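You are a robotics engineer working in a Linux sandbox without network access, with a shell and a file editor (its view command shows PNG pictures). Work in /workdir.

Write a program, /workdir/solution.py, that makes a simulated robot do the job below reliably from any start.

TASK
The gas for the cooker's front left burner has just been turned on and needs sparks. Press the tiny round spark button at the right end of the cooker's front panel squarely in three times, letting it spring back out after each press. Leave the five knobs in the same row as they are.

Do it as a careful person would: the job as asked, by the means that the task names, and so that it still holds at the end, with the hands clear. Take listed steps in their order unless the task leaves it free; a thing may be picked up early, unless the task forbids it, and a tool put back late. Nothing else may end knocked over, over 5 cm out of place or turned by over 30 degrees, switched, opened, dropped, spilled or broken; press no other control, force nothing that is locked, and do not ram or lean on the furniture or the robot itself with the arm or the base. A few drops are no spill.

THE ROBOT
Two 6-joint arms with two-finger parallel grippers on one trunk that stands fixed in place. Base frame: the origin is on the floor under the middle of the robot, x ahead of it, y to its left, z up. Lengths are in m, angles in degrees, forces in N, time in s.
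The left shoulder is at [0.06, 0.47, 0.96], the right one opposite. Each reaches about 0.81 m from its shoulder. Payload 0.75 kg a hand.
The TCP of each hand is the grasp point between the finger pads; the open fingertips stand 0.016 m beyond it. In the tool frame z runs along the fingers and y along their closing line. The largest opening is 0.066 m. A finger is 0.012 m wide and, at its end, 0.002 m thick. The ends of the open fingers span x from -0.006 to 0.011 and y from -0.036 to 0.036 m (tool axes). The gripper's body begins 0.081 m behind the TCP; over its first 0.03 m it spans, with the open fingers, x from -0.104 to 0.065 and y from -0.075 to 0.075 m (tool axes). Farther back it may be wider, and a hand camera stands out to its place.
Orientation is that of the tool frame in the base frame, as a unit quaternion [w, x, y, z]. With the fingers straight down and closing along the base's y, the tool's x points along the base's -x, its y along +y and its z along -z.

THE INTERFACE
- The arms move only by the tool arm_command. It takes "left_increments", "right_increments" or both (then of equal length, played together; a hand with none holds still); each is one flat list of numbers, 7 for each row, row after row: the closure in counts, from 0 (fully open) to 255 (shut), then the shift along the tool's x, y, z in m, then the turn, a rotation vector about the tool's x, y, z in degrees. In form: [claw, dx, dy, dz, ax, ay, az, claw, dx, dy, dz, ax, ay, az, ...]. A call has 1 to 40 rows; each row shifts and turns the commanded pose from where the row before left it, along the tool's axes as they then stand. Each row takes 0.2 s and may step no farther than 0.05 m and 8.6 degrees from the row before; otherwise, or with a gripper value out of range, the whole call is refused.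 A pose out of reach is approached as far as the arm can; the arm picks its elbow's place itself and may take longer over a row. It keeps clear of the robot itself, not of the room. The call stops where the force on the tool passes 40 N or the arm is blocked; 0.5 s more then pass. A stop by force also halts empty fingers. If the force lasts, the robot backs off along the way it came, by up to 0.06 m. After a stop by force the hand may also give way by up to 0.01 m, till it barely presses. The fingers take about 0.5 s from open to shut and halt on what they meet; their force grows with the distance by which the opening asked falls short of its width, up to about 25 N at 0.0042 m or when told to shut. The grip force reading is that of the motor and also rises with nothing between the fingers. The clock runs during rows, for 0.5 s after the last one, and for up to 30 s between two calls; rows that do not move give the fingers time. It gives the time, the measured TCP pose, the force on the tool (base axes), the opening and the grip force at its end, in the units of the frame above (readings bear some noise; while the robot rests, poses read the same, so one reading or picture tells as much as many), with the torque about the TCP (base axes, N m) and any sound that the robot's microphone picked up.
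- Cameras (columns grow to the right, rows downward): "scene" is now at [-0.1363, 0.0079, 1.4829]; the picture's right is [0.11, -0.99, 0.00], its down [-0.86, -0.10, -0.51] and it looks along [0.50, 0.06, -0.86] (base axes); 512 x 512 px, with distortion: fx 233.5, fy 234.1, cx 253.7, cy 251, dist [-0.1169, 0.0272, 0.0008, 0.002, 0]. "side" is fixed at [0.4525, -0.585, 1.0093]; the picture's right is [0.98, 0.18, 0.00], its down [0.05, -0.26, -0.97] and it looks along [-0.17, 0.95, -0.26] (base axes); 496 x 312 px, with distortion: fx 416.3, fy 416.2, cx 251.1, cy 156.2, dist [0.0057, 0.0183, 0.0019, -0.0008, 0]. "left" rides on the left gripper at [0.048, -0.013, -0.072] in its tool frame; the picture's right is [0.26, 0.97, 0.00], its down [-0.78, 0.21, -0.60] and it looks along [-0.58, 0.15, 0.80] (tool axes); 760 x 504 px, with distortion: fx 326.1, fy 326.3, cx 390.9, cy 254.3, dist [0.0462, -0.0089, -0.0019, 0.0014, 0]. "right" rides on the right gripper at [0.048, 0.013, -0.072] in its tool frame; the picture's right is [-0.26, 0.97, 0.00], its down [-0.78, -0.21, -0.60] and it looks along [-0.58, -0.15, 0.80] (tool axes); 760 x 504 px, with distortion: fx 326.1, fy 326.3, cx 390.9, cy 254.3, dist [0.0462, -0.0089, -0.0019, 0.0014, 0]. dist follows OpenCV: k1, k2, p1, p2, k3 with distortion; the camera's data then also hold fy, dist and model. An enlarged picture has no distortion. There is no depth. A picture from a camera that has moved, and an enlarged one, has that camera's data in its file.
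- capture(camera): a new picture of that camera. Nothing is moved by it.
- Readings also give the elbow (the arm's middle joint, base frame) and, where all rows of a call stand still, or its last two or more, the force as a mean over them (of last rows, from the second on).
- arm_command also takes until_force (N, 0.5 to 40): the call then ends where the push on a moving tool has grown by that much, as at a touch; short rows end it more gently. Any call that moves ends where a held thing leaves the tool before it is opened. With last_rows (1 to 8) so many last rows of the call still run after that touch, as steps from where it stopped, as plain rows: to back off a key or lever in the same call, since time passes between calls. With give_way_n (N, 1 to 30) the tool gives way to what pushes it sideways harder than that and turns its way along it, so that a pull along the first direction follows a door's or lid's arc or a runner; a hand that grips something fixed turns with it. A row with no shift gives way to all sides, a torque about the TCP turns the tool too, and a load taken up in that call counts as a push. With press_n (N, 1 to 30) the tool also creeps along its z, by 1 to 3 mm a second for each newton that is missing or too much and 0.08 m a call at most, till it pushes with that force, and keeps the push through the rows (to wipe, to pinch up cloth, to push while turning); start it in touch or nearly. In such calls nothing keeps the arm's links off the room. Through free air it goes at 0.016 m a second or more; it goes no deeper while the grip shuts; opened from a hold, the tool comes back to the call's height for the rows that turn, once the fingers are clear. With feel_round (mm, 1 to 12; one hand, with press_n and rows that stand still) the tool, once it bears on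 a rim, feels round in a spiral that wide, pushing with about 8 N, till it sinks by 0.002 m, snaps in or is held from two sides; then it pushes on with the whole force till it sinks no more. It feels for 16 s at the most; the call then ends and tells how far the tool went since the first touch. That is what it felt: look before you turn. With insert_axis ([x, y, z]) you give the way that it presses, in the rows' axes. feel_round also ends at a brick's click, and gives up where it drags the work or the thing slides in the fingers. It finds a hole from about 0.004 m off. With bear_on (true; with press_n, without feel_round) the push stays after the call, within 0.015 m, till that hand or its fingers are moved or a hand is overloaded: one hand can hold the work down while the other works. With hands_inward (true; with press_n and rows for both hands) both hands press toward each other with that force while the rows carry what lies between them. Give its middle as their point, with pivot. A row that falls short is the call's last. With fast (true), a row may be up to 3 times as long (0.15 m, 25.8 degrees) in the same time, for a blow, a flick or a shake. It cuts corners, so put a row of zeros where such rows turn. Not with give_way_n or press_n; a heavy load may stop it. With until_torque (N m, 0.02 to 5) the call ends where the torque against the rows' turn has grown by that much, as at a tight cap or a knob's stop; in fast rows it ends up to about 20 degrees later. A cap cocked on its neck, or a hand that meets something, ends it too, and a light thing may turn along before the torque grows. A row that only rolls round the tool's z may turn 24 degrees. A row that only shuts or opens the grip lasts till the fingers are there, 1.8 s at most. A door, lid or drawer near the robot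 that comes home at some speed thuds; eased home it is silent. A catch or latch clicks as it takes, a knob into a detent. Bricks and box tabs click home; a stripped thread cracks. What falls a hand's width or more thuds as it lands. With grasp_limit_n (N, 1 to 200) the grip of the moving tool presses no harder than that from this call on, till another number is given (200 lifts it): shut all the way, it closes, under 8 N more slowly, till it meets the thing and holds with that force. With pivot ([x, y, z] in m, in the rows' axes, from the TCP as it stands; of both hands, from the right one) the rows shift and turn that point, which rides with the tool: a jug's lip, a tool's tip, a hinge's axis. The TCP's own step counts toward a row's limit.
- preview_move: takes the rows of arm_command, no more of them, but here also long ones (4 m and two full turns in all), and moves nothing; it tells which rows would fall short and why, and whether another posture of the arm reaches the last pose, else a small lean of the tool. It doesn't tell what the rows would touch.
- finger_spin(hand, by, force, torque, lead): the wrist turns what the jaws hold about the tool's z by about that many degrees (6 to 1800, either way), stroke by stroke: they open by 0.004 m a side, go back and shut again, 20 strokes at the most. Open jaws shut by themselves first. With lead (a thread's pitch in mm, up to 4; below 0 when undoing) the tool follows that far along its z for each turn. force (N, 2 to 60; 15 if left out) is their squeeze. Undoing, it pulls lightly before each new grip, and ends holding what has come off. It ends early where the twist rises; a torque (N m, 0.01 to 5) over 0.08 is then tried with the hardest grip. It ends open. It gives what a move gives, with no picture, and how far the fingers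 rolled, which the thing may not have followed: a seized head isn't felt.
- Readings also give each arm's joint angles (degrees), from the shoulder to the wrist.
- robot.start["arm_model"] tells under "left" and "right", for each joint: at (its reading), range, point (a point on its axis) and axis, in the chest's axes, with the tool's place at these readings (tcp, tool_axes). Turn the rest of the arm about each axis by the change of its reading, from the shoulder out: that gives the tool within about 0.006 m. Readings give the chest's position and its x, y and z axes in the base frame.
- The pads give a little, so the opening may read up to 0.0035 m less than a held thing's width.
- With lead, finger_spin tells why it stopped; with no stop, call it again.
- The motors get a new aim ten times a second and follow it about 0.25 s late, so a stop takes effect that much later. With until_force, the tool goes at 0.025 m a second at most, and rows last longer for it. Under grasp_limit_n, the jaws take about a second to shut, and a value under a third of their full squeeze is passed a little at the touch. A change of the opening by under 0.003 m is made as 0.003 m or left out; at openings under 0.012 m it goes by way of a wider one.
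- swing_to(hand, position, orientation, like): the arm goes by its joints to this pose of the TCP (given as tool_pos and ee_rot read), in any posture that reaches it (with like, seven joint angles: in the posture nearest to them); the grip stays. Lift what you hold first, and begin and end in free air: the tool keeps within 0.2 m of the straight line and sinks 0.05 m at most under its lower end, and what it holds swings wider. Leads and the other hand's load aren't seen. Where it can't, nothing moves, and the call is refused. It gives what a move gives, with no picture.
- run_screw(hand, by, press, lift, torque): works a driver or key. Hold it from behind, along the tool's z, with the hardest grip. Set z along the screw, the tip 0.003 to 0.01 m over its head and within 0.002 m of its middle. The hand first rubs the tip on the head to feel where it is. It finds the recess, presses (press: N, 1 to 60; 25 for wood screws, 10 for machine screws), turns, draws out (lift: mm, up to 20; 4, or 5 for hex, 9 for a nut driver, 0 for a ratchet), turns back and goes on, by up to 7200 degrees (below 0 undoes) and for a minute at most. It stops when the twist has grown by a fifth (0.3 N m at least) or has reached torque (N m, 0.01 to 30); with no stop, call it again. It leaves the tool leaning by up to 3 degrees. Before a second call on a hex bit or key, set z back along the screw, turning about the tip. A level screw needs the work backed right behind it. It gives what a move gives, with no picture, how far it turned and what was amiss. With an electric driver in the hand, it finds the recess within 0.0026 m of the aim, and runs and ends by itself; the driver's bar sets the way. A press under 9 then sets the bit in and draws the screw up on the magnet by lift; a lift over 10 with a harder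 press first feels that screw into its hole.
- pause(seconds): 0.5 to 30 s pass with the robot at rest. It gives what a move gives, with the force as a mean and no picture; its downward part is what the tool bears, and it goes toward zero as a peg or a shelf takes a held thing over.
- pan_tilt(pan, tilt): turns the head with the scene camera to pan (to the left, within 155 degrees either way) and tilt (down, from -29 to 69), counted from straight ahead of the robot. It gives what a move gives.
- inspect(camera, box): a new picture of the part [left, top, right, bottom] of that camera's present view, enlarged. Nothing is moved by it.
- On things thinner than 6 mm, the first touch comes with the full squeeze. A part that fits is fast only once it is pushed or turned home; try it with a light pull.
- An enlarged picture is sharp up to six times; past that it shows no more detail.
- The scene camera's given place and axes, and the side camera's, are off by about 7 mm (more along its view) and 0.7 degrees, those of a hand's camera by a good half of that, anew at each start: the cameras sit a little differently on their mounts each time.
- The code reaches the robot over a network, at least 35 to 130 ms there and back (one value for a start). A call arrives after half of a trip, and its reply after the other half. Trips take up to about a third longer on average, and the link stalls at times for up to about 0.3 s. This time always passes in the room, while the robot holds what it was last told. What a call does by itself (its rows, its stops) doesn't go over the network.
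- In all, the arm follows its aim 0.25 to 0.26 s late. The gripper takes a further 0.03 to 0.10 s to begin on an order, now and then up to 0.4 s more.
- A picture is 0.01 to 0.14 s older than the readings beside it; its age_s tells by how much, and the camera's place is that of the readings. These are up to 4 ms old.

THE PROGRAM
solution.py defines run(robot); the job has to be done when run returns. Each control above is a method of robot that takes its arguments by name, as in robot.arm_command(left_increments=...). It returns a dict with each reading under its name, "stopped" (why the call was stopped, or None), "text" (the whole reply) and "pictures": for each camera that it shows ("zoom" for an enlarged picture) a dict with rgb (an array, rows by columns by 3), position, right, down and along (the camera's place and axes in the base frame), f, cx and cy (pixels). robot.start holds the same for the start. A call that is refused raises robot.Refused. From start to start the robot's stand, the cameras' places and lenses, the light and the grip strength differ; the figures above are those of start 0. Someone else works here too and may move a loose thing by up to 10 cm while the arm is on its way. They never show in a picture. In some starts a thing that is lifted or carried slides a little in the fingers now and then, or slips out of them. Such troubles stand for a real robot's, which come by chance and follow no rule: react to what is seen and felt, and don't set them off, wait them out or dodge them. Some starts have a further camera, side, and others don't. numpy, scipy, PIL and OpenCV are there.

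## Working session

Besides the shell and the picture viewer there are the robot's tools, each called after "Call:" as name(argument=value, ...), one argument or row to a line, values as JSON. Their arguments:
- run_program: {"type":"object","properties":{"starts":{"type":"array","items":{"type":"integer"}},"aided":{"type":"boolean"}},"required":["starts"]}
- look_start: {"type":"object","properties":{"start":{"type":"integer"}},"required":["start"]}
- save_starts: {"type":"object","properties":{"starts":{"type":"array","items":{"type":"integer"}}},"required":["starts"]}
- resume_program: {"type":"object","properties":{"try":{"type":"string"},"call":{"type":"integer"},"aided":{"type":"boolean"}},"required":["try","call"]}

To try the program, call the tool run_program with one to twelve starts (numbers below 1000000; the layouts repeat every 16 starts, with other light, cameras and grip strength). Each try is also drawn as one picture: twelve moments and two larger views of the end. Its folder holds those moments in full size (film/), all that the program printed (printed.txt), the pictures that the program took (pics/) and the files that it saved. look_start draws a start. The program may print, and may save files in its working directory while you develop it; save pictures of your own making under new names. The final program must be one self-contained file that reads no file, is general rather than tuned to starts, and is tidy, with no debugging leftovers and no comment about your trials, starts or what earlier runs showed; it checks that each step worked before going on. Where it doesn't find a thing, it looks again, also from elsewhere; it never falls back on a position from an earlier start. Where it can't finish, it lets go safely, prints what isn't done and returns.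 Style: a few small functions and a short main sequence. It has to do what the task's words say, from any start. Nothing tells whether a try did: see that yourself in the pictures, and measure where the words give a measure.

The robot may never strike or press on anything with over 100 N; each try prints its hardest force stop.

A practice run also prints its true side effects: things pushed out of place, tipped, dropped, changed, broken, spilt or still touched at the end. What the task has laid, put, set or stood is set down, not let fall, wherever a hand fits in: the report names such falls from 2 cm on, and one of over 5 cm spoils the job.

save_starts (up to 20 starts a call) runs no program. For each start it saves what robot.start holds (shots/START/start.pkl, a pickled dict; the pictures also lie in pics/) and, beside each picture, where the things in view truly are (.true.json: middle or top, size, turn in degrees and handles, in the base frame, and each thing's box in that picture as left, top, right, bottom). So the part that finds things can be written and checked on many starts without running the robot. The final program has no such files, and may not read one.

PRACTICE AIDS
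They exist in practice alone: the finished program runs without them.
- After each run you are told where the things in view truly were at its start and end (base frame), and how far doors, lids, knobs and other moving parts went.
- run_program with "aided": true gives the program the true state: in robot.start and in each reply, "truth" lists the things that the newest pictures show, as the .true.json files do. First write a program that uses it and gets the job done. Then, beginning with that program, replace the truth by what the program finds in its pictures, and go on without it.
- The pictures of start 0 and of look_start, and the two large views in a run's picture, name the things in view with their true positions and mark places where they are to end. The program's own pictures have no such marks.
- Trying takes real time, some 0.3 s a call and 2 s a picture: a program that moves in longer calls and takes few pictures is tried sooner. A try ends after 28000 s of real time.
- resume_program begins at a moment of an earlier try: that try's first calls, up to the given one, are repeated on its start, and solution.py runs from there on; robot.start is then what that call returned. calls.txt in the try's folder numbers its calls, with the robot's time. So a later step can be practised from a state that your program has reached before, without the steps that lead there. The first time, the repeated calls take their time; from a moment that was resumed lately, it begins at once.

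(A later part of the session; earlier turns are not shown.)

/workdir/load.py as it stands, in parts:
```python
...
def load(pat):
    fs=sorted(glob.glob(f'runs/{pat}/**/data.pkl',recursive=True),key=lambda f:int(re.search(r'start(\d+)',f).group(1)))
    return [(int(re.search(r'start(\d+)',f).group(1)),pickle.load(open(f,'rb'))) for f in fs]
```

View /workdir/pics/a.png

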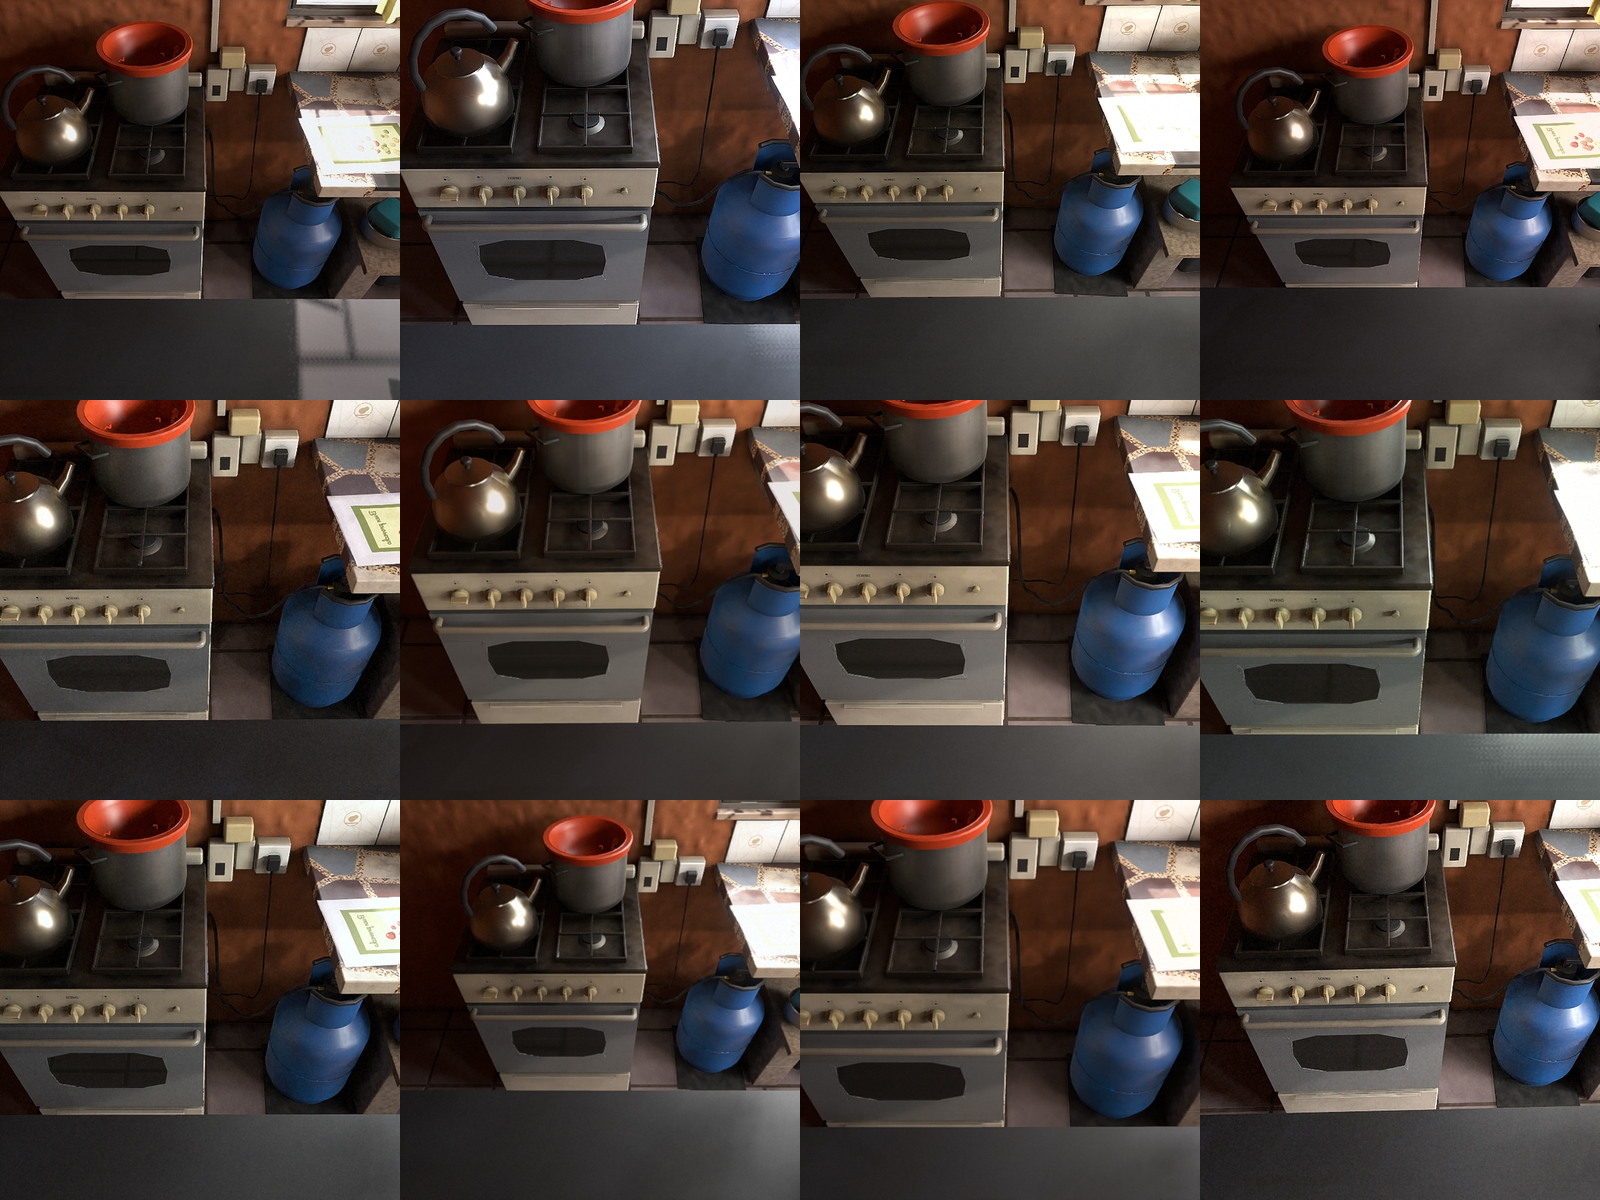

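View /workdir/pics/b.png

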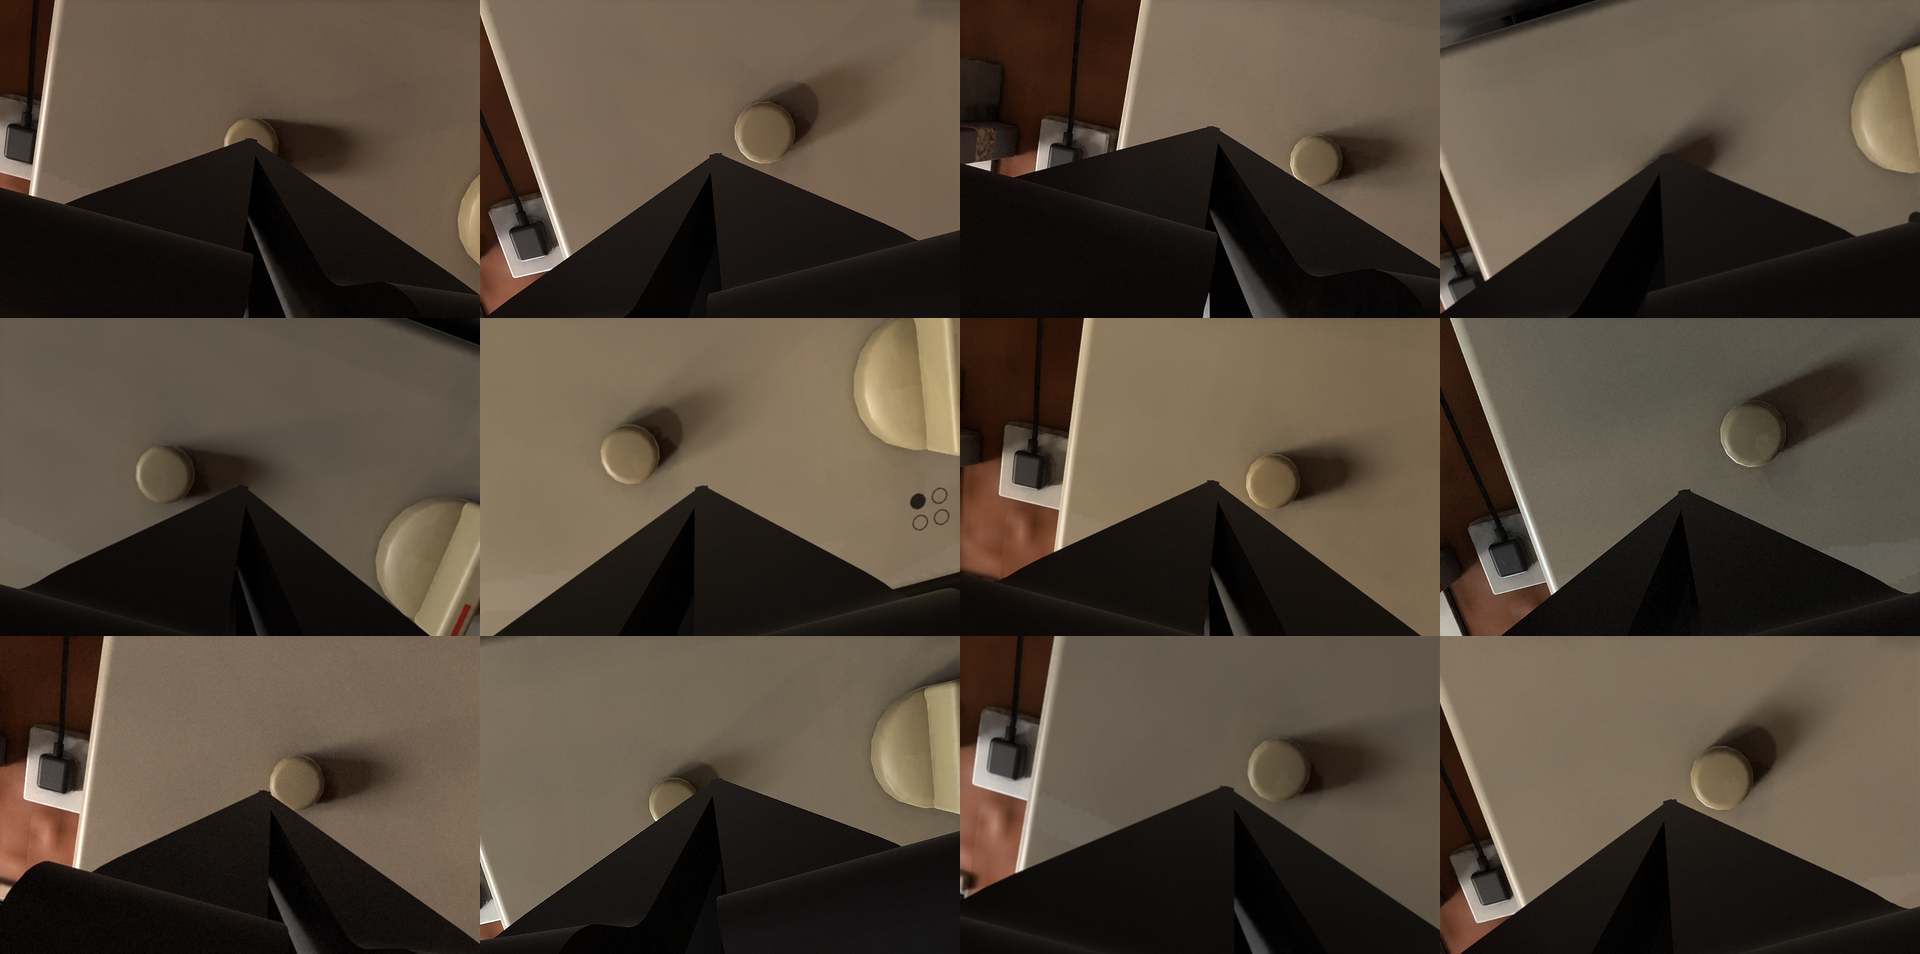

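View /workdir/pics/c.png

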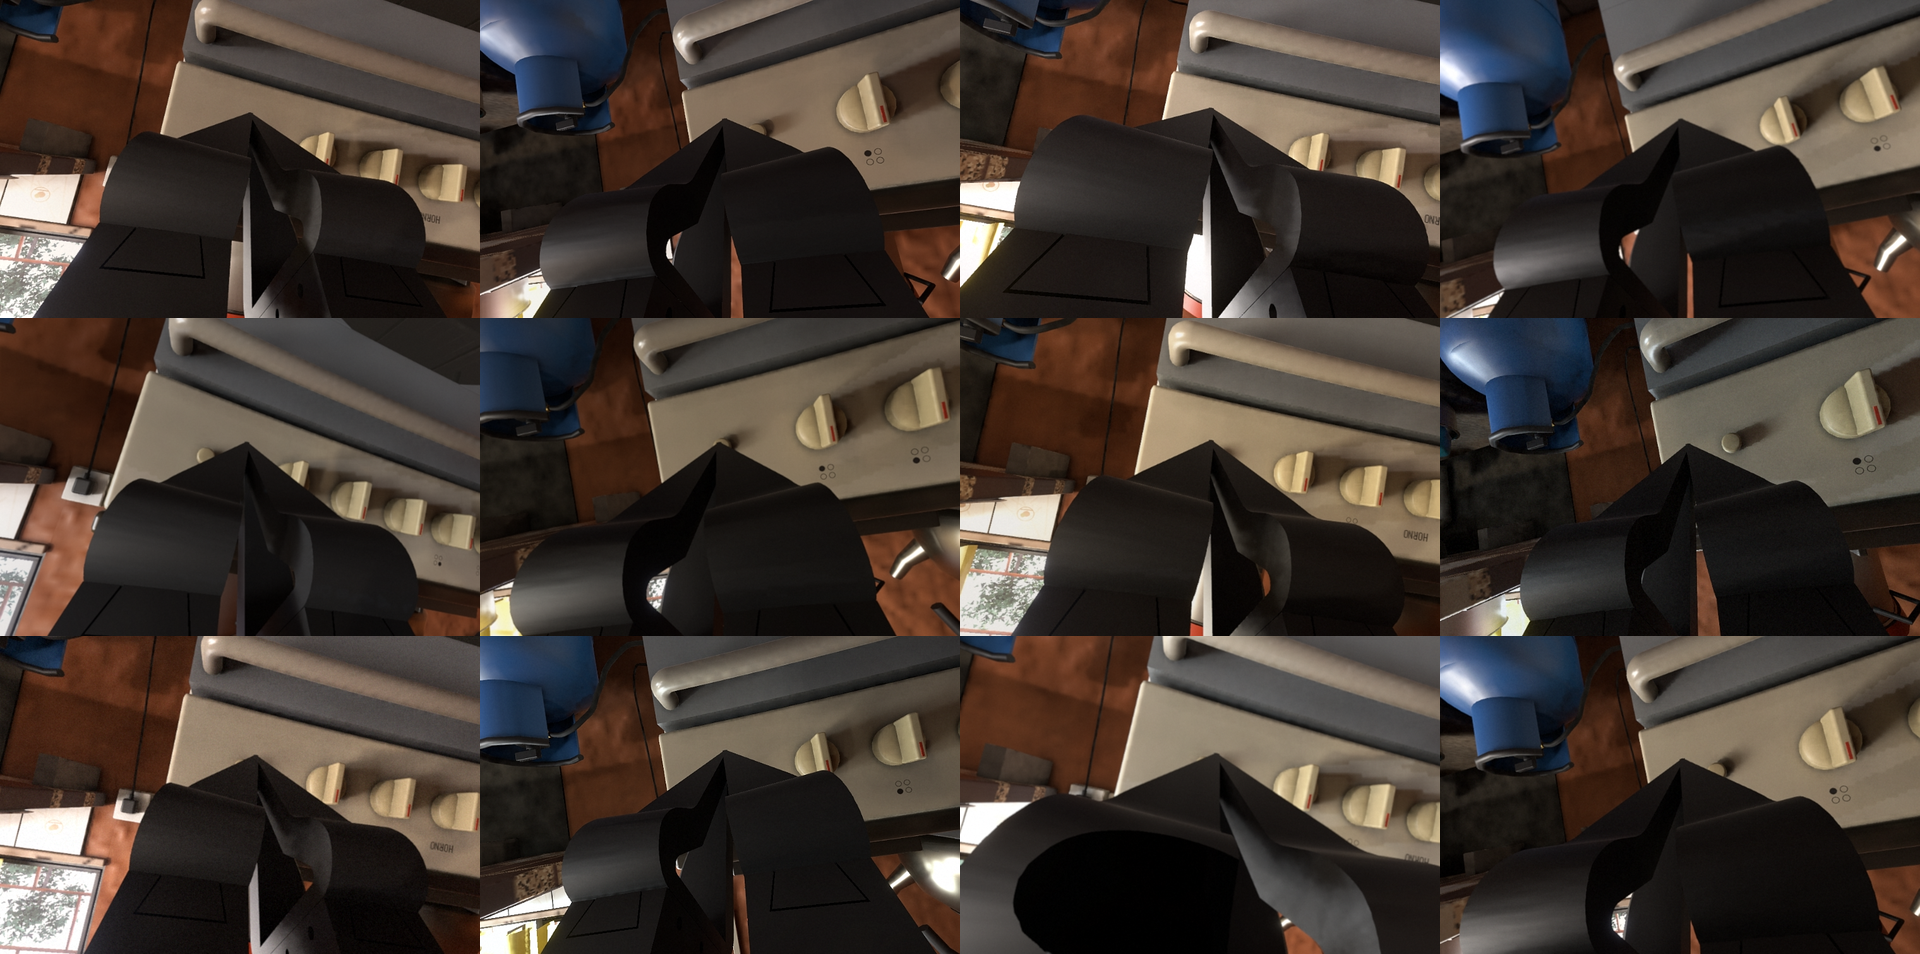

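```bash
cd /workdir; cat > vis.py <<'E'
import numpy as np, cv2
from scipy import ndimage, signal
def axes(pic): return np.array([pic['right'],pic['down'],pic['along']])
def project(pic,pts):
    c=(np.asarray(pts)-pic['position'])@axes(pic).T
    return c[...,:2]/c[...,2:]*pic['f']+[pic['cx'],pic['cy']]
def front_view(pic,centre,half,res):
    """columns to the robot's right, rows down"""
    a=np.arange(-round(half[0]/res),round(half[0]/res)+1)*res
    b=np.arange(-round(half[1]/res),round(half[1]/res)+1)*res
    A,B=np.meshgrid(a,b)
    pts=centre+np.stack([0*A,-A,-B],-1)
    uv=project(pic,pts).astype(np.float32)
    return cv2.remap(pic['rgb'].astype(np.float32),uv[...,0],uv[...,1],cv2.INTER_LINEAR,borderMode=cv2.BORDER_REPLICATE),pts
def ring_scores(grey,radii,blur):
    L=np.log(grey+8)
    g=ndimage.gaussian_filter(L,blur,order=(0,1))+1j*ndimage.gaussian_filter(L,blur,order=(1,0))
    m=np.abs(g); 
    z=g*g/(m*m+(3*np.median(m)+0.002)**2)
    out=[]
    for r in radii:
        n=int(r+4); y,x=np.mgrid[-n:n+1,-n:n+1]
        w=np.exp(-0.5*((np.hypot(x,y)-r)/0.7)**2)
        out.append(signal.fftconvolve(z,w/w.sum()*np.exp(-2j*np.arctan2(y,x)),mode='same').real)
    return np.array(out)
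E
cat > t1.py <<'E'
from vis import *; from load import *; from PIL import Image
np.set_printoptions(precision=4,suppress=True,linewidth=200)
D=load('003_*'); tiles=[]
for i,d in D:
    p=d['zoom']['pictures']['zoom']; res=0.0002
    v,pts=front_view(p,d['b'],(0.045,0.035),res)
    radii=np.arange(24,46,1.0)
    S=ring_scores(v.mean(2),radii,1.0)
    k,y,x=np.unravel_index(S.argmax(),S.shape)
    S2=S.max(0).copy(); S2[max(0,y-30):y+30,max(0,x-30):x+30]=0
    print(i,d['h'],p['f'],'score',S.max().round(2),'next',S2.max().round(2),'r',radii[k]*res,pts[y,x]-d['b'],'dist',d['b'][0]-p['position'][0], S[:,y-2:y+3,x-2:x+3].max((1,2)).round(1))
    c=cv2.getRectSubPix(v,(110,110),(float(x),float(y)))
    c=cv2.resize(c,None,fx=3,fy=3,interpolation=cv2.INTER_CUBIC)*1.4
    tiles.append(np.clip(c,0,255).astype(np.uint8))
Image.fromarray(np.vstack([np.hstack(tiles[j*4:j*4+4]) for j in range(3)])).save('pics/a.png')
E
python3 t1.py
```

```text
2 left 832.3 score 0.44 next 0.37 r 0.0074 [ 0.      0.0196 -0.0052] dist 0.14749999999999996 [0.1 0.1 0.1 0.1 0.1 0.2 0.2 0.3 0.3 0.3 0.3 0.4 0.4 0.4 0.4 0.4 0.4 0.3 0.3 0.3 0.2 0.2]
3 right 832.3 score 0.78 next 0.47 r 0.0068000000000000005 [0.     0.019  0.0016] dist 0.14780000000000004 [0.  0.  0.  0.1 0.2 0.3 0.4 0.6 0.7 0.8 0.8 0.8 0.7 0.7 0.7 0.7 0.7 0.7 0.7 0.6 0.6 0.6]
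4 left 832.3 score 0.68 next 0.4 r 0.0064 [ 0.      0.0252 -0.004 ] dist 0.14680000000000004 [0.3 0.3 0.3 0.4 0.5 0.5 0.5 0.6 0.7 0.6 0.6 0.5 0.5 0.4 0.3 0.3 0.2 0.2 0.2 0.1 0.1 0.1]
5 right 832.3 score 0.52 next 0.4 r 0.0048000000000000004 [0.     0.0112 0.0058] dist 0.14699999999999996 [0.5 0.5 0.5 0.5 0.4 0.4 0.3 0.3 0.3 0.3 0.3 0.3 0.3 0.2 0.2 0.2 0.2 0.2 0.2 0.1 0.2 0.2]
6 left 832.3 score 0.82 next 0.46 r 0.0074 [ 0.     -0.0256  0.01  ] dist 0.1482 [0.2 0.2 0.3 0.3 0.4 0.4 0.5 0.6 0.7 0.7 0.6 0.7 0.8 0.8 0.8 0.7 0.6 0.5 0.5 0.4 0.3 0.3]
7 right 832.3 score 0.84 next 0.51 r 0.007200000000000001 [ 0.     -0.0212 -0.009 ] dist 0.1471 [0.3 0.3 0.3 0.4 0.5 0.6 0.7 0.7 0.7 0.7 0.7 0.8 0.8 0.8 0.7 0.6 0.5 0.5 0.4 0.4 0.4 0.4]
8 left 832.3 score 0.73 next 0.48 r 0.006 [ 0.      0.0178 -0.0012] dist 0.14950000000000002 [0.2 0.2 0.3 0.4 0.6 0.7 0.7 0.7 0.7 0.6 0.6 0.7 0.6 0.6 0.7 0.6 0.4 0.4 0.3 0.3 0.3 0.3]
9 right 832.3 score 0.66 next 0.32 r 0.0082 [ 0.      0.027  -0.0004] dist 0.1493 [0.  0.1 0.1 0.2 0.2 0.2 0.3 0.3 0.3 0.3 0.3 0.4 0.4 0.5 0.5 0.5 0.6 0.7 0.6 0.6 0.5 0.4]
10 left 832.3 score 0.67 next 0.36 r 0.0066 [ 0.      0.0104 -0.0046] dist 0.14649999999999996 [0.2 0.3 0.3 0.3 0.4 0.5 0.5 0.5 0.6 0.7 0.6 0.6 0.6 0.5 0.4 0.3 0.3 0.3 0.2 0.2 0.1 0.1]
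11 right 832.3 score 0.42 next 0.38 r 0.0078000000000000005 [ 0.     -0.0104  0.0008] dist 0.1481 [0.2 0.3 0.3 0.3 0.3 0.3 0.3 0.3 0.3 0.3 0.3 0.3 0.4 0.4 0.4 0.4 0.4 0.3 0.3 0.2 0.2 0.2]
12 left 832.3 score 0.74 next 0.45 r 0.0068000000000000005 [ 0.      0.0166 -0.0074] dist 0.14759999999999995 [0.  0.  0.1 0.1 0.2 0.3 0.4 0.5 0.6 0.7 0.7 0.7 0.7 0.6 0.6 0.6 0.5 0.5 0.6 0.7 0.6 0.5]
13 right 832.3 score 0.75 next 0.51 r 0.0068000000000000005 [0.     0.0138 0.0008] dist 0.14600000000000002 [0.  0.  0.  0.1 0.1 0.2 0.3 0.4 0.6 0.7 0.8 0.7 0.7 0.6 0.6 0.6 0.6 0.5 0.6 0.7 0.6 0.5]
```

View /workdir/pics/a.png

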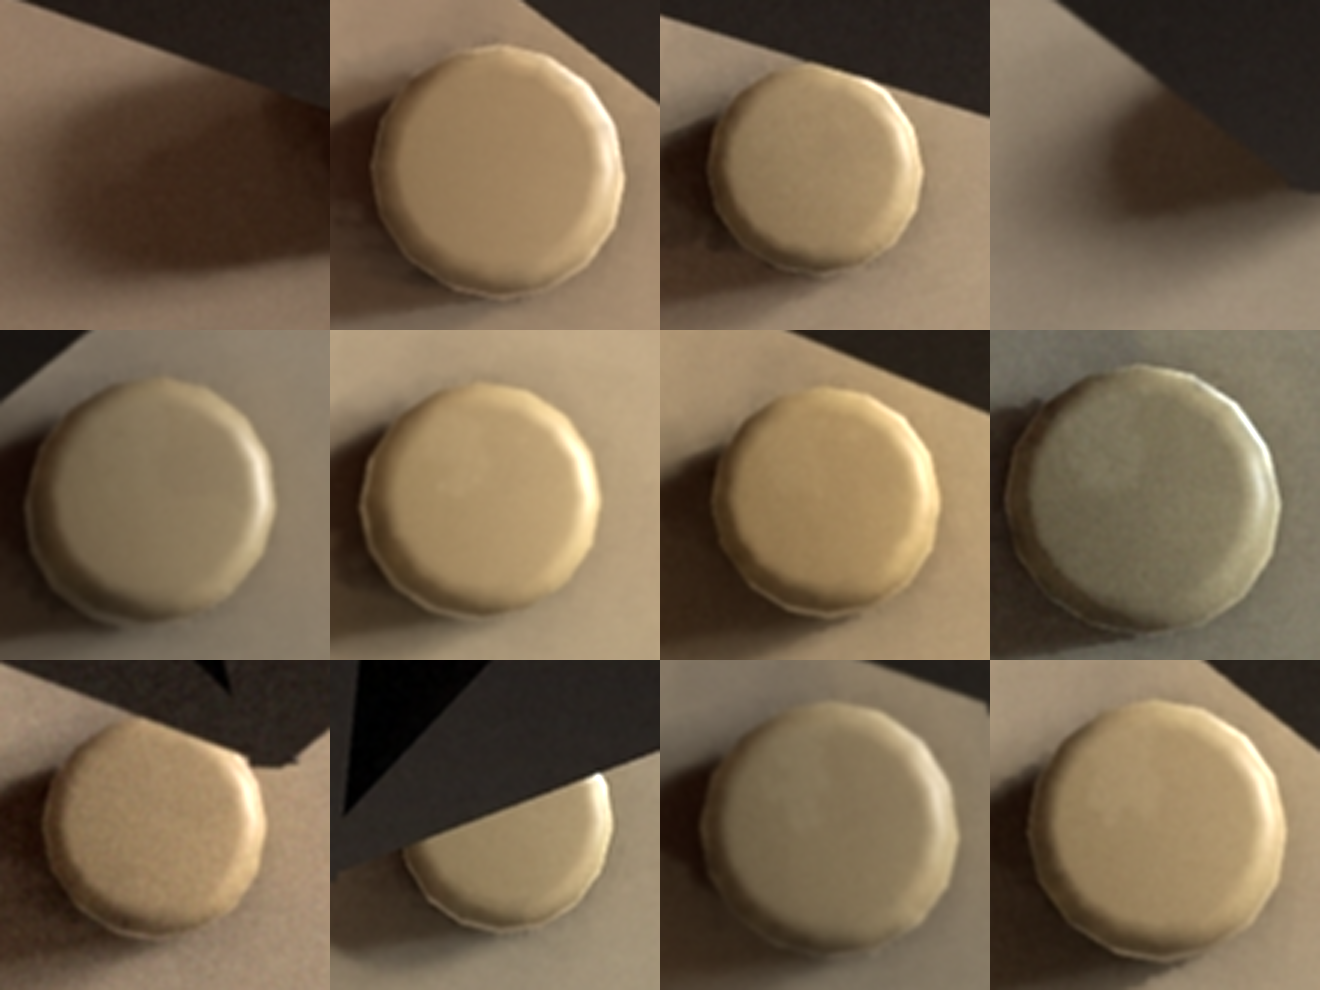

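```bash
cd /workdir; cat >> vis.py <<'E'

KNOBS=0.085+0.07*np.arange(5)
def panel_patterns(res):
    y,z=np.meshgrid(np.arange(0.41,-0.08,-res),np.arange(0.075,-0.075,-res))
    light=np.where(z>0.055,0,np.where(z<-0.055,0.4,1.0))*(y>-0.05)
    relief=sum(np.exp(-(np.hypot(y-k,z)/0.022)**2) for k in KNOBS)+0.5*np.exp(-(np.hypot(y,z)/0.012)**2)
    return light.astype(np.float32),relief.astype(np.float32),(np.abs(z)<0.036)&(y>-0.03),y,z
def find_panel(pic):
    best=(-1,None)
    res=0.004
    light,relief,inner,y,z=panel_patterns(res)
    r0,c0=np.unravel_index(np.hypot(y,z).argmin(),y.shape)
    for x in np.arange(0.3,0.8,0.005):
        centre=pic['position']+pic['along']*(x-pic['position'][0])/pic['along'][0]
        v,pts=front_view(pic,centre,(0.7,0.3),res)
        L=np.log(v[...,1]+10)
        T=ndimage.gaussian_filter(ndimage.gaussian_gradient_magnitude(L,0.7),1.0)
        a=cv2.matchTemplate(L,light,cv2.TM_CCOEFF_NORMED)
        rows=np.flatnonzero(inner.any(1)); n=inner.any(0).sum()
        b=cv2.matchTemplate(T,relief[rows][:,:n],cv2.TM_CCOEFF_NORMED)[rows[0]:,:][:a.shape[0],:a.shape[1]]
        S=a+b
        r,c=np.unravel_index(S.argmax(),S.shape)
        if S[r,c]>best[0]: best=(S[r,c],pts[r+r0,c+c0],a[r,c],b[r,c])
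    return best
E
cat > t2.py <<'E'
from vis import *; from load import *; from PIL import Image; import time
np.set_printoptions(precision=4,suppress=True,linewidth=200)
for i,d in load('003_*'):
    p=d['scene']['pictures']['zoom']; t=time.time()
    s,P,a,b=find_panel(p)
    print(i,round(p['f']),s.round(2),a.round(2),b.round(2),P-d['b'],round(time.time()-t,2))
E
python3 t2.py
cat > t3.py <<'E'
from vis import *; from load import *; from PIL import Image
from scipy.optimize import minimize
np.set_printoptions(precision=2,suppress=True,linewidth=200)
D=load('003_*'); tiles=[]
for i,d in D:
    if i in (2,5,11): continue
    p=d['zoom']['pictures']['zoom']; res=0.0002
    v,pts=front_view(p,d['b'],(0.045,0.035),res)
    radii=np.arange(24,50,1.0)
    S=ring_scores(v.mean(2),radii,1.0)
    k,y,x=np.unravel_index(S.argmax(),S.shape)
    L=np.log(v.mean(2)+8)
    hp=L-ndimage.gaussian_filter(L,1.5)
    S=ring_scores(np.exp(hp+4.5),radii,0.8)
    k,y,x=np.unravel_index(S.argmax(),S.shape)
    print(i,S.max().round(2),radii[k],S[:,y-2:y+3,x-2:x+3].max((1,2)))
    pol=cv2.warpPolar(v,(240,200),(float(x),float(y)),60,cv2.INTER_CUBIC)*1.3
    pol[::10,int(radii[k]*4)]=(255,0,0)
    pol2=cv2.warpPolar(hp,(240,200),(float(x),float(y)),60,cv2.INTER_CUBIC)*1500+128
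    tiles.append(np.clip(np.hstack([pol,np.dstack([pol2]*3)]),0,255).astype(np.uint8))
Image.fromarray(np.vstack([np.hstack(tiles[j*3:j*3+3]) for j in range(3)])).save('pics/a.png')
E
python3 t3.py
```

```text
2 475 1.55 0.89 0.66 [-0.06   -0.0103  0.084 ] 0.61
3 624 1.45 0.83 0.61 [-0.045  -0.0062  0.0665] 0.59
4 491 1.57 0.87 0.69 [-0.06   -0.0064  0.0884] 0.57
5 456 1.49 0.81 0.68 [-0.045  -0.012   0.0749] 0.57
6 584 1.44 0.83 0.61 [-0.06   -0.0212  0.0858] 0.57
7 599 1.48 0.79 0.69 [-0.05   -0.0106  0.0623] 0.55
8 624 1.45 0.86 0.59 [-0.065  -0.0128  0.094 ] 0.51
9 636 1.46 0.87 0.59 [-0.07   -0.001   0.0964] 0.56
10 559 1.48 0.87 0.61 [-0.07   -0.011   0.1015] 0.52
11 458 1.49 0.81 0.68 [-0.055  -0.0106  0.0809] 0.57
12 613 1.44 0.86 0.58 [-0.065  -0.0137  0.0776] 0.56
13 565 1.32 0.71 0.61 [-0.05   -0.0109  0.0734] 0.59
3 0.74 41.0 [0.01 0.02 0.05 0.11 0.11 0.17 0.25 0.25 0.24 0.23 0.26 0.29 0.36 0.38 0.48 0.59 0.7  0.74 0.73 0.67 0.61 0.47 0.41 0.35 0.25 0.19]
4 0.58 35.0 [0.07 0.08 0.12 0.13 0.15 0.22 0.3  0.35 0.4  0.5  0.56 0.58 0.56 0.46 0.36 0.25 0.21 0.16 0.09 0.05 0.03 0.03 0.03 0.02 0.02 0.01]
6 0.68 41.0 [0.04 0.09 0.11 0.14 0.15 0.2  0.21 0.27 0.3  0.32 0.37 0.37 0.37 0.45 0.57 0.55 0.63 0.68 0.61 0.55 0.49 0.38 0.29 0.23 0.16 0.1 ]
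7 0.72 39.0 [0.08 0.09 0.09 0.13 0.18 0.21 0.26 0.25 0.32 0.37 0.37 0.47 0.58 0.58 0.68 0.72 0.67 0.62 0.56 0.46 0.29 0.26 0.22 0.15 0.05 0.03]
8 0.67 37.0 [0.05 0.07 0.1  0.16 0.18 0.21 0.25 0.28 0.34 0.39 0.47 0.54 0.65 0.67 0.67 0.59 0.53 0.38 0.35 0.32 0.31 0.24 0.15 0.13 0.15 0.14]
9 0.62 45.0 [0.   0.01 0.   0.   0.   0.01 0.03 0.03 0.05 0.09 0.12 0.13 0.15 0.16 0.21 0.28 0.37 0.4  0.44 0.5  0.61 0.62 0.58 0.49 0.38 0.31]
10 0.51 37.0 [0.05 0.05 0.06 0.07 0.14 0.18 0.21 0.25 0.3  0.37 0.43 0.44 0.5  0.51 0.39 0.3  0.21 0.14 0.09 0.04 0.02 0.02 0.04 0.02 0.   0.01]
12 0.62 42.0 [0.01 0.01 0.02 0.03 0.04 0.06 0.1  0.11 0.13 0.17 0.2  0.26 0.3  0.37 0.43 0.51 0.55 0.61 0.62 0.59 0.53 0.42 0.35 0.24 0.16 0.12]
13 0.72 42.0 [0.01 0.01 0.02 0.05 0.08 0.1  0.15 0.17 0.16 0.2  0.2  0.21 0.24 0.3  0.37 0.45 0.55 0.67 0.72 0.7  0.61 0.53 0.39 0.3  0.29 0.25]
```

View /workdir/pics/a.png

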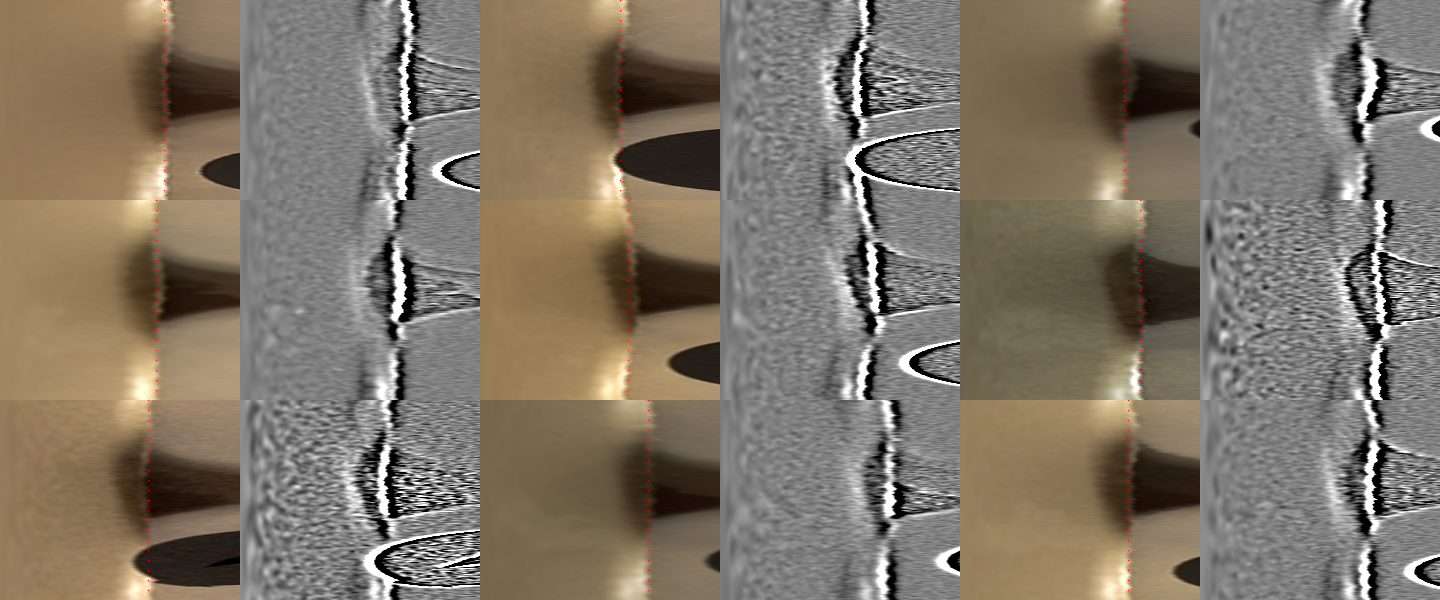

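```bash
cd /workdir; cat > t4.py <<'E'
from vis import *; from load import *; from PIL import Image
tiles=[]
for i,d in load('003_*')[:6]:
    p=d['scene']['pictures']['zoom']
    v,pts=front_view(p,d['b']+[0.008,0.2,0],(0.35,0.1),0.001)
    L=np.log(v[...,1]+10)
    T=ndimage.gaussian_filter(ndimage.gaussian_gradient_magnitude(L,2.8),4.0)
    v=np.clip(v*1.3,0,255).astype(np.uint8)
    for k in [0,*KNOBS]: cv2.circle(v,(int(550-k*1000),100),2,(0,255,0),-1)
    for z in(45,155): v[z,::8]=(0,255,0)
    tiles.append(np.hstack([v,np.dstack([np.clip(T*5000,0,255).astype(np.uint8)]*3)]))
Image.fromarray(np.vstack(tiles)).save('pics/a.png')
E
python3 t4.py
```

```text
(no output)
```

View /workdir/pics/a.png

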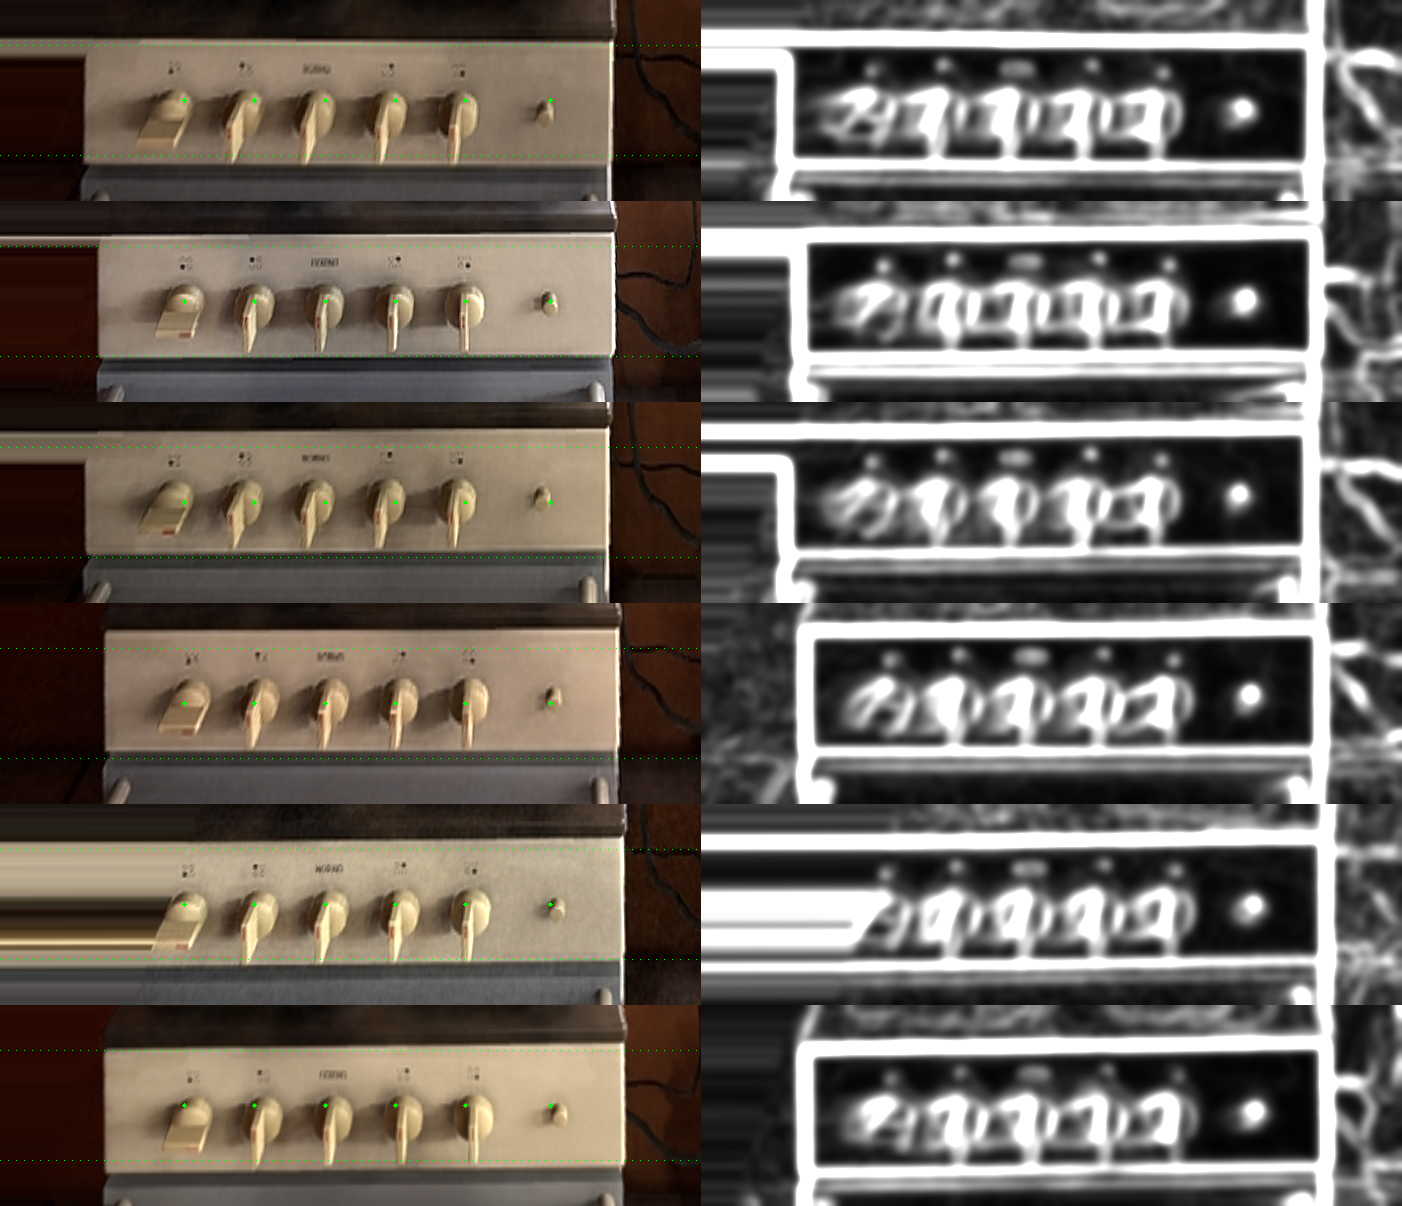

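```bash
cd /workdir; cat > common.py <<'E'
import cv2
import numpy as np
from scipy import ndimage, signal
from scipy.spatial.transform import Rotation

AHEAD = np.array([1.0, 0.0, 0.0])
SIDE = {"left": 1, "right": -1}
OPEN, SHUT = 0, 255
PANEL_Y, PANEL_Z = (-0.065, 0.455), (-0.055, 0.068)
KNOBS_Y = 0.085 + 0.07 * np.arange(5)
BUTTON_RADIUS, BUTTON_HEIGHT = 0.008, 0.008
TIP_CORNER = np.array([0.006, 0.0, 0.016])
TIP_WIDTH = 0.012

def project(pic, points):
    seen = (points - pic["position"]) @ np.array([pic["right"], pic["down"], pic["along"]]).T
    return seen[..., :2] / seen[..., 2:] * pic["f"] + [pic["cx"], pic["cy"]]

def flat_view(pic, centre, half, res, right=(0, -1, 0), down=(0, 0, -1)):
    a, b = np.meshgrid(*(np.arange(-round(h / res), round(h / res) + 1) * res for h in half))
    points = centre + a[..., None] * right + b[..., None] * down
    grey = np.log(pic["rgb"].mean(axis=2, dtype=np.float32) + 8)
    pixels = project(pic, points).astype(np.float32)
    return cv2.remap(grey, pixels, None, cv2.INTER_LINEAR, borderMode=cv2.BORDER_REPLICATE), points

def find_panel(pic, res=0.004):
    y, z = np.meshgrid(np.arange(0.48, -0.09, -res), np.arange(0.088, -0.075, -res))
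    within = (PANEL_Y[0] < y) & (y < PANEL_Y[1]) & (z < PANEL_Z[1])
    band = (within * np.where(z > PANEL_Z[0], 1, 0.5)).astype(np.float32)
    row, col = np.unravel_index(np.hypot(y, z).argmin(), y.shape)
    best = (-1,)
    for x in np.arange(0.3, 0.8, 0.004):
        centre = pic["position"] + pic["along"] * (x - pic["position"][0]) / pic["along"][0]
        view, points = flat_view(pic, centre, (0.7, 0.3), res)
        match = cv2.matchTemplate(view, band, cv2.TM_CCOEFF_NORMED)
        r, c = np.unravel_index(match.argmax(), match.shape)
        if match[r, c] > best[0]:
            best = match[r, c], points[r + row, c + col], view[r:r + y.shape[0], c:c + y.shape[1]]
    score, place, view = best
    relief = ndimage.gaussian_filter(ndimage.gaussian_gradient_magnitude(view, 0.7), 1.0)
    knobs = sum(np.exp(-(np.hypot(y - k, z + 0.008) / 0.025) ** 2) for k in KNOBS_Y)
    inner = (np.abs(z) < 0.04) & (np.abs(y - 0.195) < 0.24)
    return place - BUTTON_HEIGHT * AHEAD, score, np.corrcoef(relief[inner], knobs[inner])[0, 1]

def rim_scores(view, radii):
    detail = view - ndimage.gaussian_filter(view, 1.5)
    slope = ndimage.gaussian_filter(detail, 0.8, order=(0, 1)) + 1j * ndimage.gaussian_filter(detail, 0.8, order=(1, 0))
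    slope /= np.abs(slope) + 2 * np.median(np.abs(slope)) + 5e-4
    y, x = np.mgrid[-60:61, -60:61]
    scores = []
    for radius in radii:
        ring = np.exp(-0.5 * ((np.hypot(x, y) - radius) / 0.8) ** 2)
        scores.append(signal.fftconvolve(slope, ring / ring.sum() * np.exp(-1j * np.arctan2(y, x)), "same").real)
    return np.array(scores)

def find_button(pic, guess, reach, res=0.0002):
    view, points = flat_view(pic, guess, (reach, reach), res)
    radii = np.arange(29.0, 55.0)
    scores = rim_scores(view, radii)
    k, r, c = np.unravel_index(scores.argmax(), scores.shape)
    profile = scores[:, max(r-1,0):r+2, max(c-1,0):c+2].max(axis=(1, 2))
    weights = np.clip(profile - 0.5 * profile[k], 0, None)
    radius = res * np.average(radii, weights=weights)
    return pic["position"] + (points[r, c] - pic["position"]) * BUTTON_RADIUS / radius, scores.max(), radius

def find_tip(pic, position, rotation, res=0.0001):
    x, y = rotation.apply([[1, 0, 0], [0, 1, 0]])
    view, points = flat_view(pic, position + rotation.apply(TIP_CORNER), (0.014, 0.016), res, y, -x)
    view = ndimage.gaussian_filter(view, 1.5)
    panel, finger = np.median(view[:20]), np.median(view[-20:])
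    labels, _ = ndimage.label(view < (panel + finger) / 2)
    rows, cols = np.nonzero(labels == np.bincount(labels[-1]).argmax())
    end = rows < rows.min() + 6
    corner = points[rows.min(), round(cols[end].mean())]
    return rotation.inv().apply(corner - position), panel - finger, np.ptp(cols[end]) * res

def facing(pitch, yaw):
    return Rotation.from_euler("ZY", [yaw, 90 + pitch], degrees=True)

class Arm:
    def __init__(self, robot, hand):
        self.robot, self.hand, self.reply = robot, hand, robot.start
        self.aim = self.pose()

    def pose(self):
        return np.array(self.reply[self.hand + "_tool_pos"]), Rotation.from_quat(np.roll(self.reply[self.hand + "_ee_rot"], -1))

    def rows(self, position, rotation, claw, step):
        start, turned = self.aim
        turn = (turned.inv() * rotation).as_rotvec(degrees=True)
        n = int(max(np.linalg.norm(position - start) / step, np.linalg.norm(turn) / 6)) + 1
        rows = []
        for _ in range(n):
            rows += [claw, *turned.inv().apply((position - start) / n).tolist(), *(turn / n).tolist()]
            turned = turned * Rotation.from_rotvec(turn / n, degrees=True)
        return rows

    def move(self, position, rotation, claw, step=0.03, **options):
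        position = np.array(position)
        self.reply = self.robot.arm_command(**{self.hand + "_increments": self.rows(position, rotation, claw, step)}, **options)
        self.aim = position, rotation
        if self.reply["stopped"]: print("STOPPED", self.reply["stopped"])

    def look(self, point):
        cam = self.robot.start["pictures"][self.hand]
        p0, r0 = Arm(self.robot, self.hand).pose()
        p, r = self.pose()
        u, v = project(cam, p0 + (r0 * r.inv()).apply(point - p))
        u, v = int(np.clip(u, 150, 610)), int(np.clip(v, 100, 404))
        self.reply = self.robot.inspect(camera=self.hand, box=[u - 150, v - 100, u + 150, v + 100])
        return self.reply["pictures"]["zoom"]
E
cat common.py > solution.py; cat >> solution.py <<'E'
import pickle
np.set_printoptions(precision=4,suppress=True,linewidth=200)
def now(r):
    return [t['now'] for t in r.get('truth',[]) if t['name']=='spark button']
def run(robot):
    data={}
    arms={h:Arm(robot,h) for h in SIDE}
    for h,a in arms.items(): a.move([0.26,0.42*SIDE[h],0.98],facing(90,0),OPEN)
    robot.pan_tilt(pan=8,tilt=50)
    c=robot.start['pictures']['scene']; n=min(int(0.62*c['f']),250)
    r=robot.inspect(camera='scene',box=[256-n,256-n,256+n,256+n]); data['scene']=r
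    b,s1,s2=find_panel(r['pictures']['zoom'])
    print('panel',b,s1,s2)
    h='left' if b[1]>0.01 else 'right'; a=arms[h]; s=SIDE[h]
    R=facing(20,-8*s); tip=TIP_CORNER-[TIP_WIDTH,0,0]
    a.move([b[0]-0.13,b[1],0.88],facing(65,0),OPEN)
    a.move(b+[-0.11,0,0.03],facing(40,0),OPEN)
    def goto(off,claw,**k):
        err=a.pose()[0]-a.aim[0]
        a.move(b+off-R.apply(tip)-err,R,claw,**k)
    goto([-0.06,0,0],OPEN)
    pic=a.look(b); b,sc,rad=find_button(pic,b,0.055); print('button',b,sc,rad)
    goto([-0.035,-0.005,0.022],SHUT)
    p,Q=a.pose(); pic=a.look(p+Q.apply(TIP_CORNER)); t,c,w=find_tip(pic,*a.pose()); print('tip',t,c,w)
    tip=t-[TIP_WIDTH,0,0]
    for d in (0.025,0.018,0.018):
        goto([-d,0,0],OPEN,step=0.01)
        pic=a.look(b); b,sc,rad=find_button(pic,b,0.03); p,Q=a.pose(); print('button',b,sc,rad,'rel',b-p-Q.apply(tip))
    goto([-0.018,0,0],SHUT)
    a.move(*a.aim,SHUT)
    a.look(b)
    for k in range(24):
        a.move(a.aim[0]+0.002*AHEAD,R,SHUT)
        r=a.reply; p,Q=a.pose()
        extra=[l for l in r['text'].split('\n') if not l.startswith(('left','right','chest','head','time'))]
        print(k,'cmd',a.aim[0]+R.apply(tip)-b,'is',p+Q.apply(tip)-b,r[h+'_wrist_force'],now(r),extra,set(r)-set(robot.start))
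        if k%3==2: a.look(b); print('  now',now(a.reply))
        if r['stopped'] or r[h+'_wrist_force'][0]<-33: break
    a.look(b); print('  now',now(a.reply)); robot.capture(camera='side')
    for k in range(8):
        a.move(a.aim[0]-0.004*AHEAD,R,SHUT)
        r=a.reply; p,Q=a.pose()
        extra=[l for l in r['text'].split('\n') if not l.startswith(('left','right','chest','head','time'))]
        print(k,'cmd',a.aim[0]+R.apply(tip)-b,'is',p+Q.apply(tip)-b,r[h+'_wrist_force'],now(r),extra)
    a.move(*a.aim,OPEN)
    pic=a.look(b); b,sc,rad=find_button(pic,b,0.03); p,Q=a.pose(); print('button',b,sc,rad,'rel',b-p-Q.apply(tip))
E
cat > t2.py <<'E'
from common import *; from load import *; import time
np.set_printoptions(precision=4,suppress=True,linewidth=200)
for i,d in load('003_*'):
    p=d['scene']['pictures']['zoom']; t=time.time()
    P,a,b=find_panel(p); t1=time.time()-t
    z=d['zoom']; h=d['h']; t=time.time()
    B,sc,rad=find_button(z['pictures']['zoom'],d['b'],0.055); t2=time.time()-t
    tip=find_tip(z['pictures']['zoom'],np.array(z[h+'_tool_pos']),Rotation.from_quat(np.roll(z[h+'_ee_rot'],-1)))
    print(i,a.round(2),b.round(2),P-d['b'],round(t1,2),'|',B-d['b'],sc.round(2),rad.round(5),round(t2,2),'|',tip[0],np.round(tip[1:],4))
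E
python3 t2.py
```

```text
Traceback (most recent call last):
  File "/workdir/t2.py", line 8, in <module>
    tip=find_tip(z['pictures']['zoom'],np.array(z[h+'_tool_pos']),Rotation.from_quat(np.roll(z[h+'_ee_rot'],-1)))
                                                ~^^^^^^^^^^^^^^^
KeyError: 'left_tool_pos'
```

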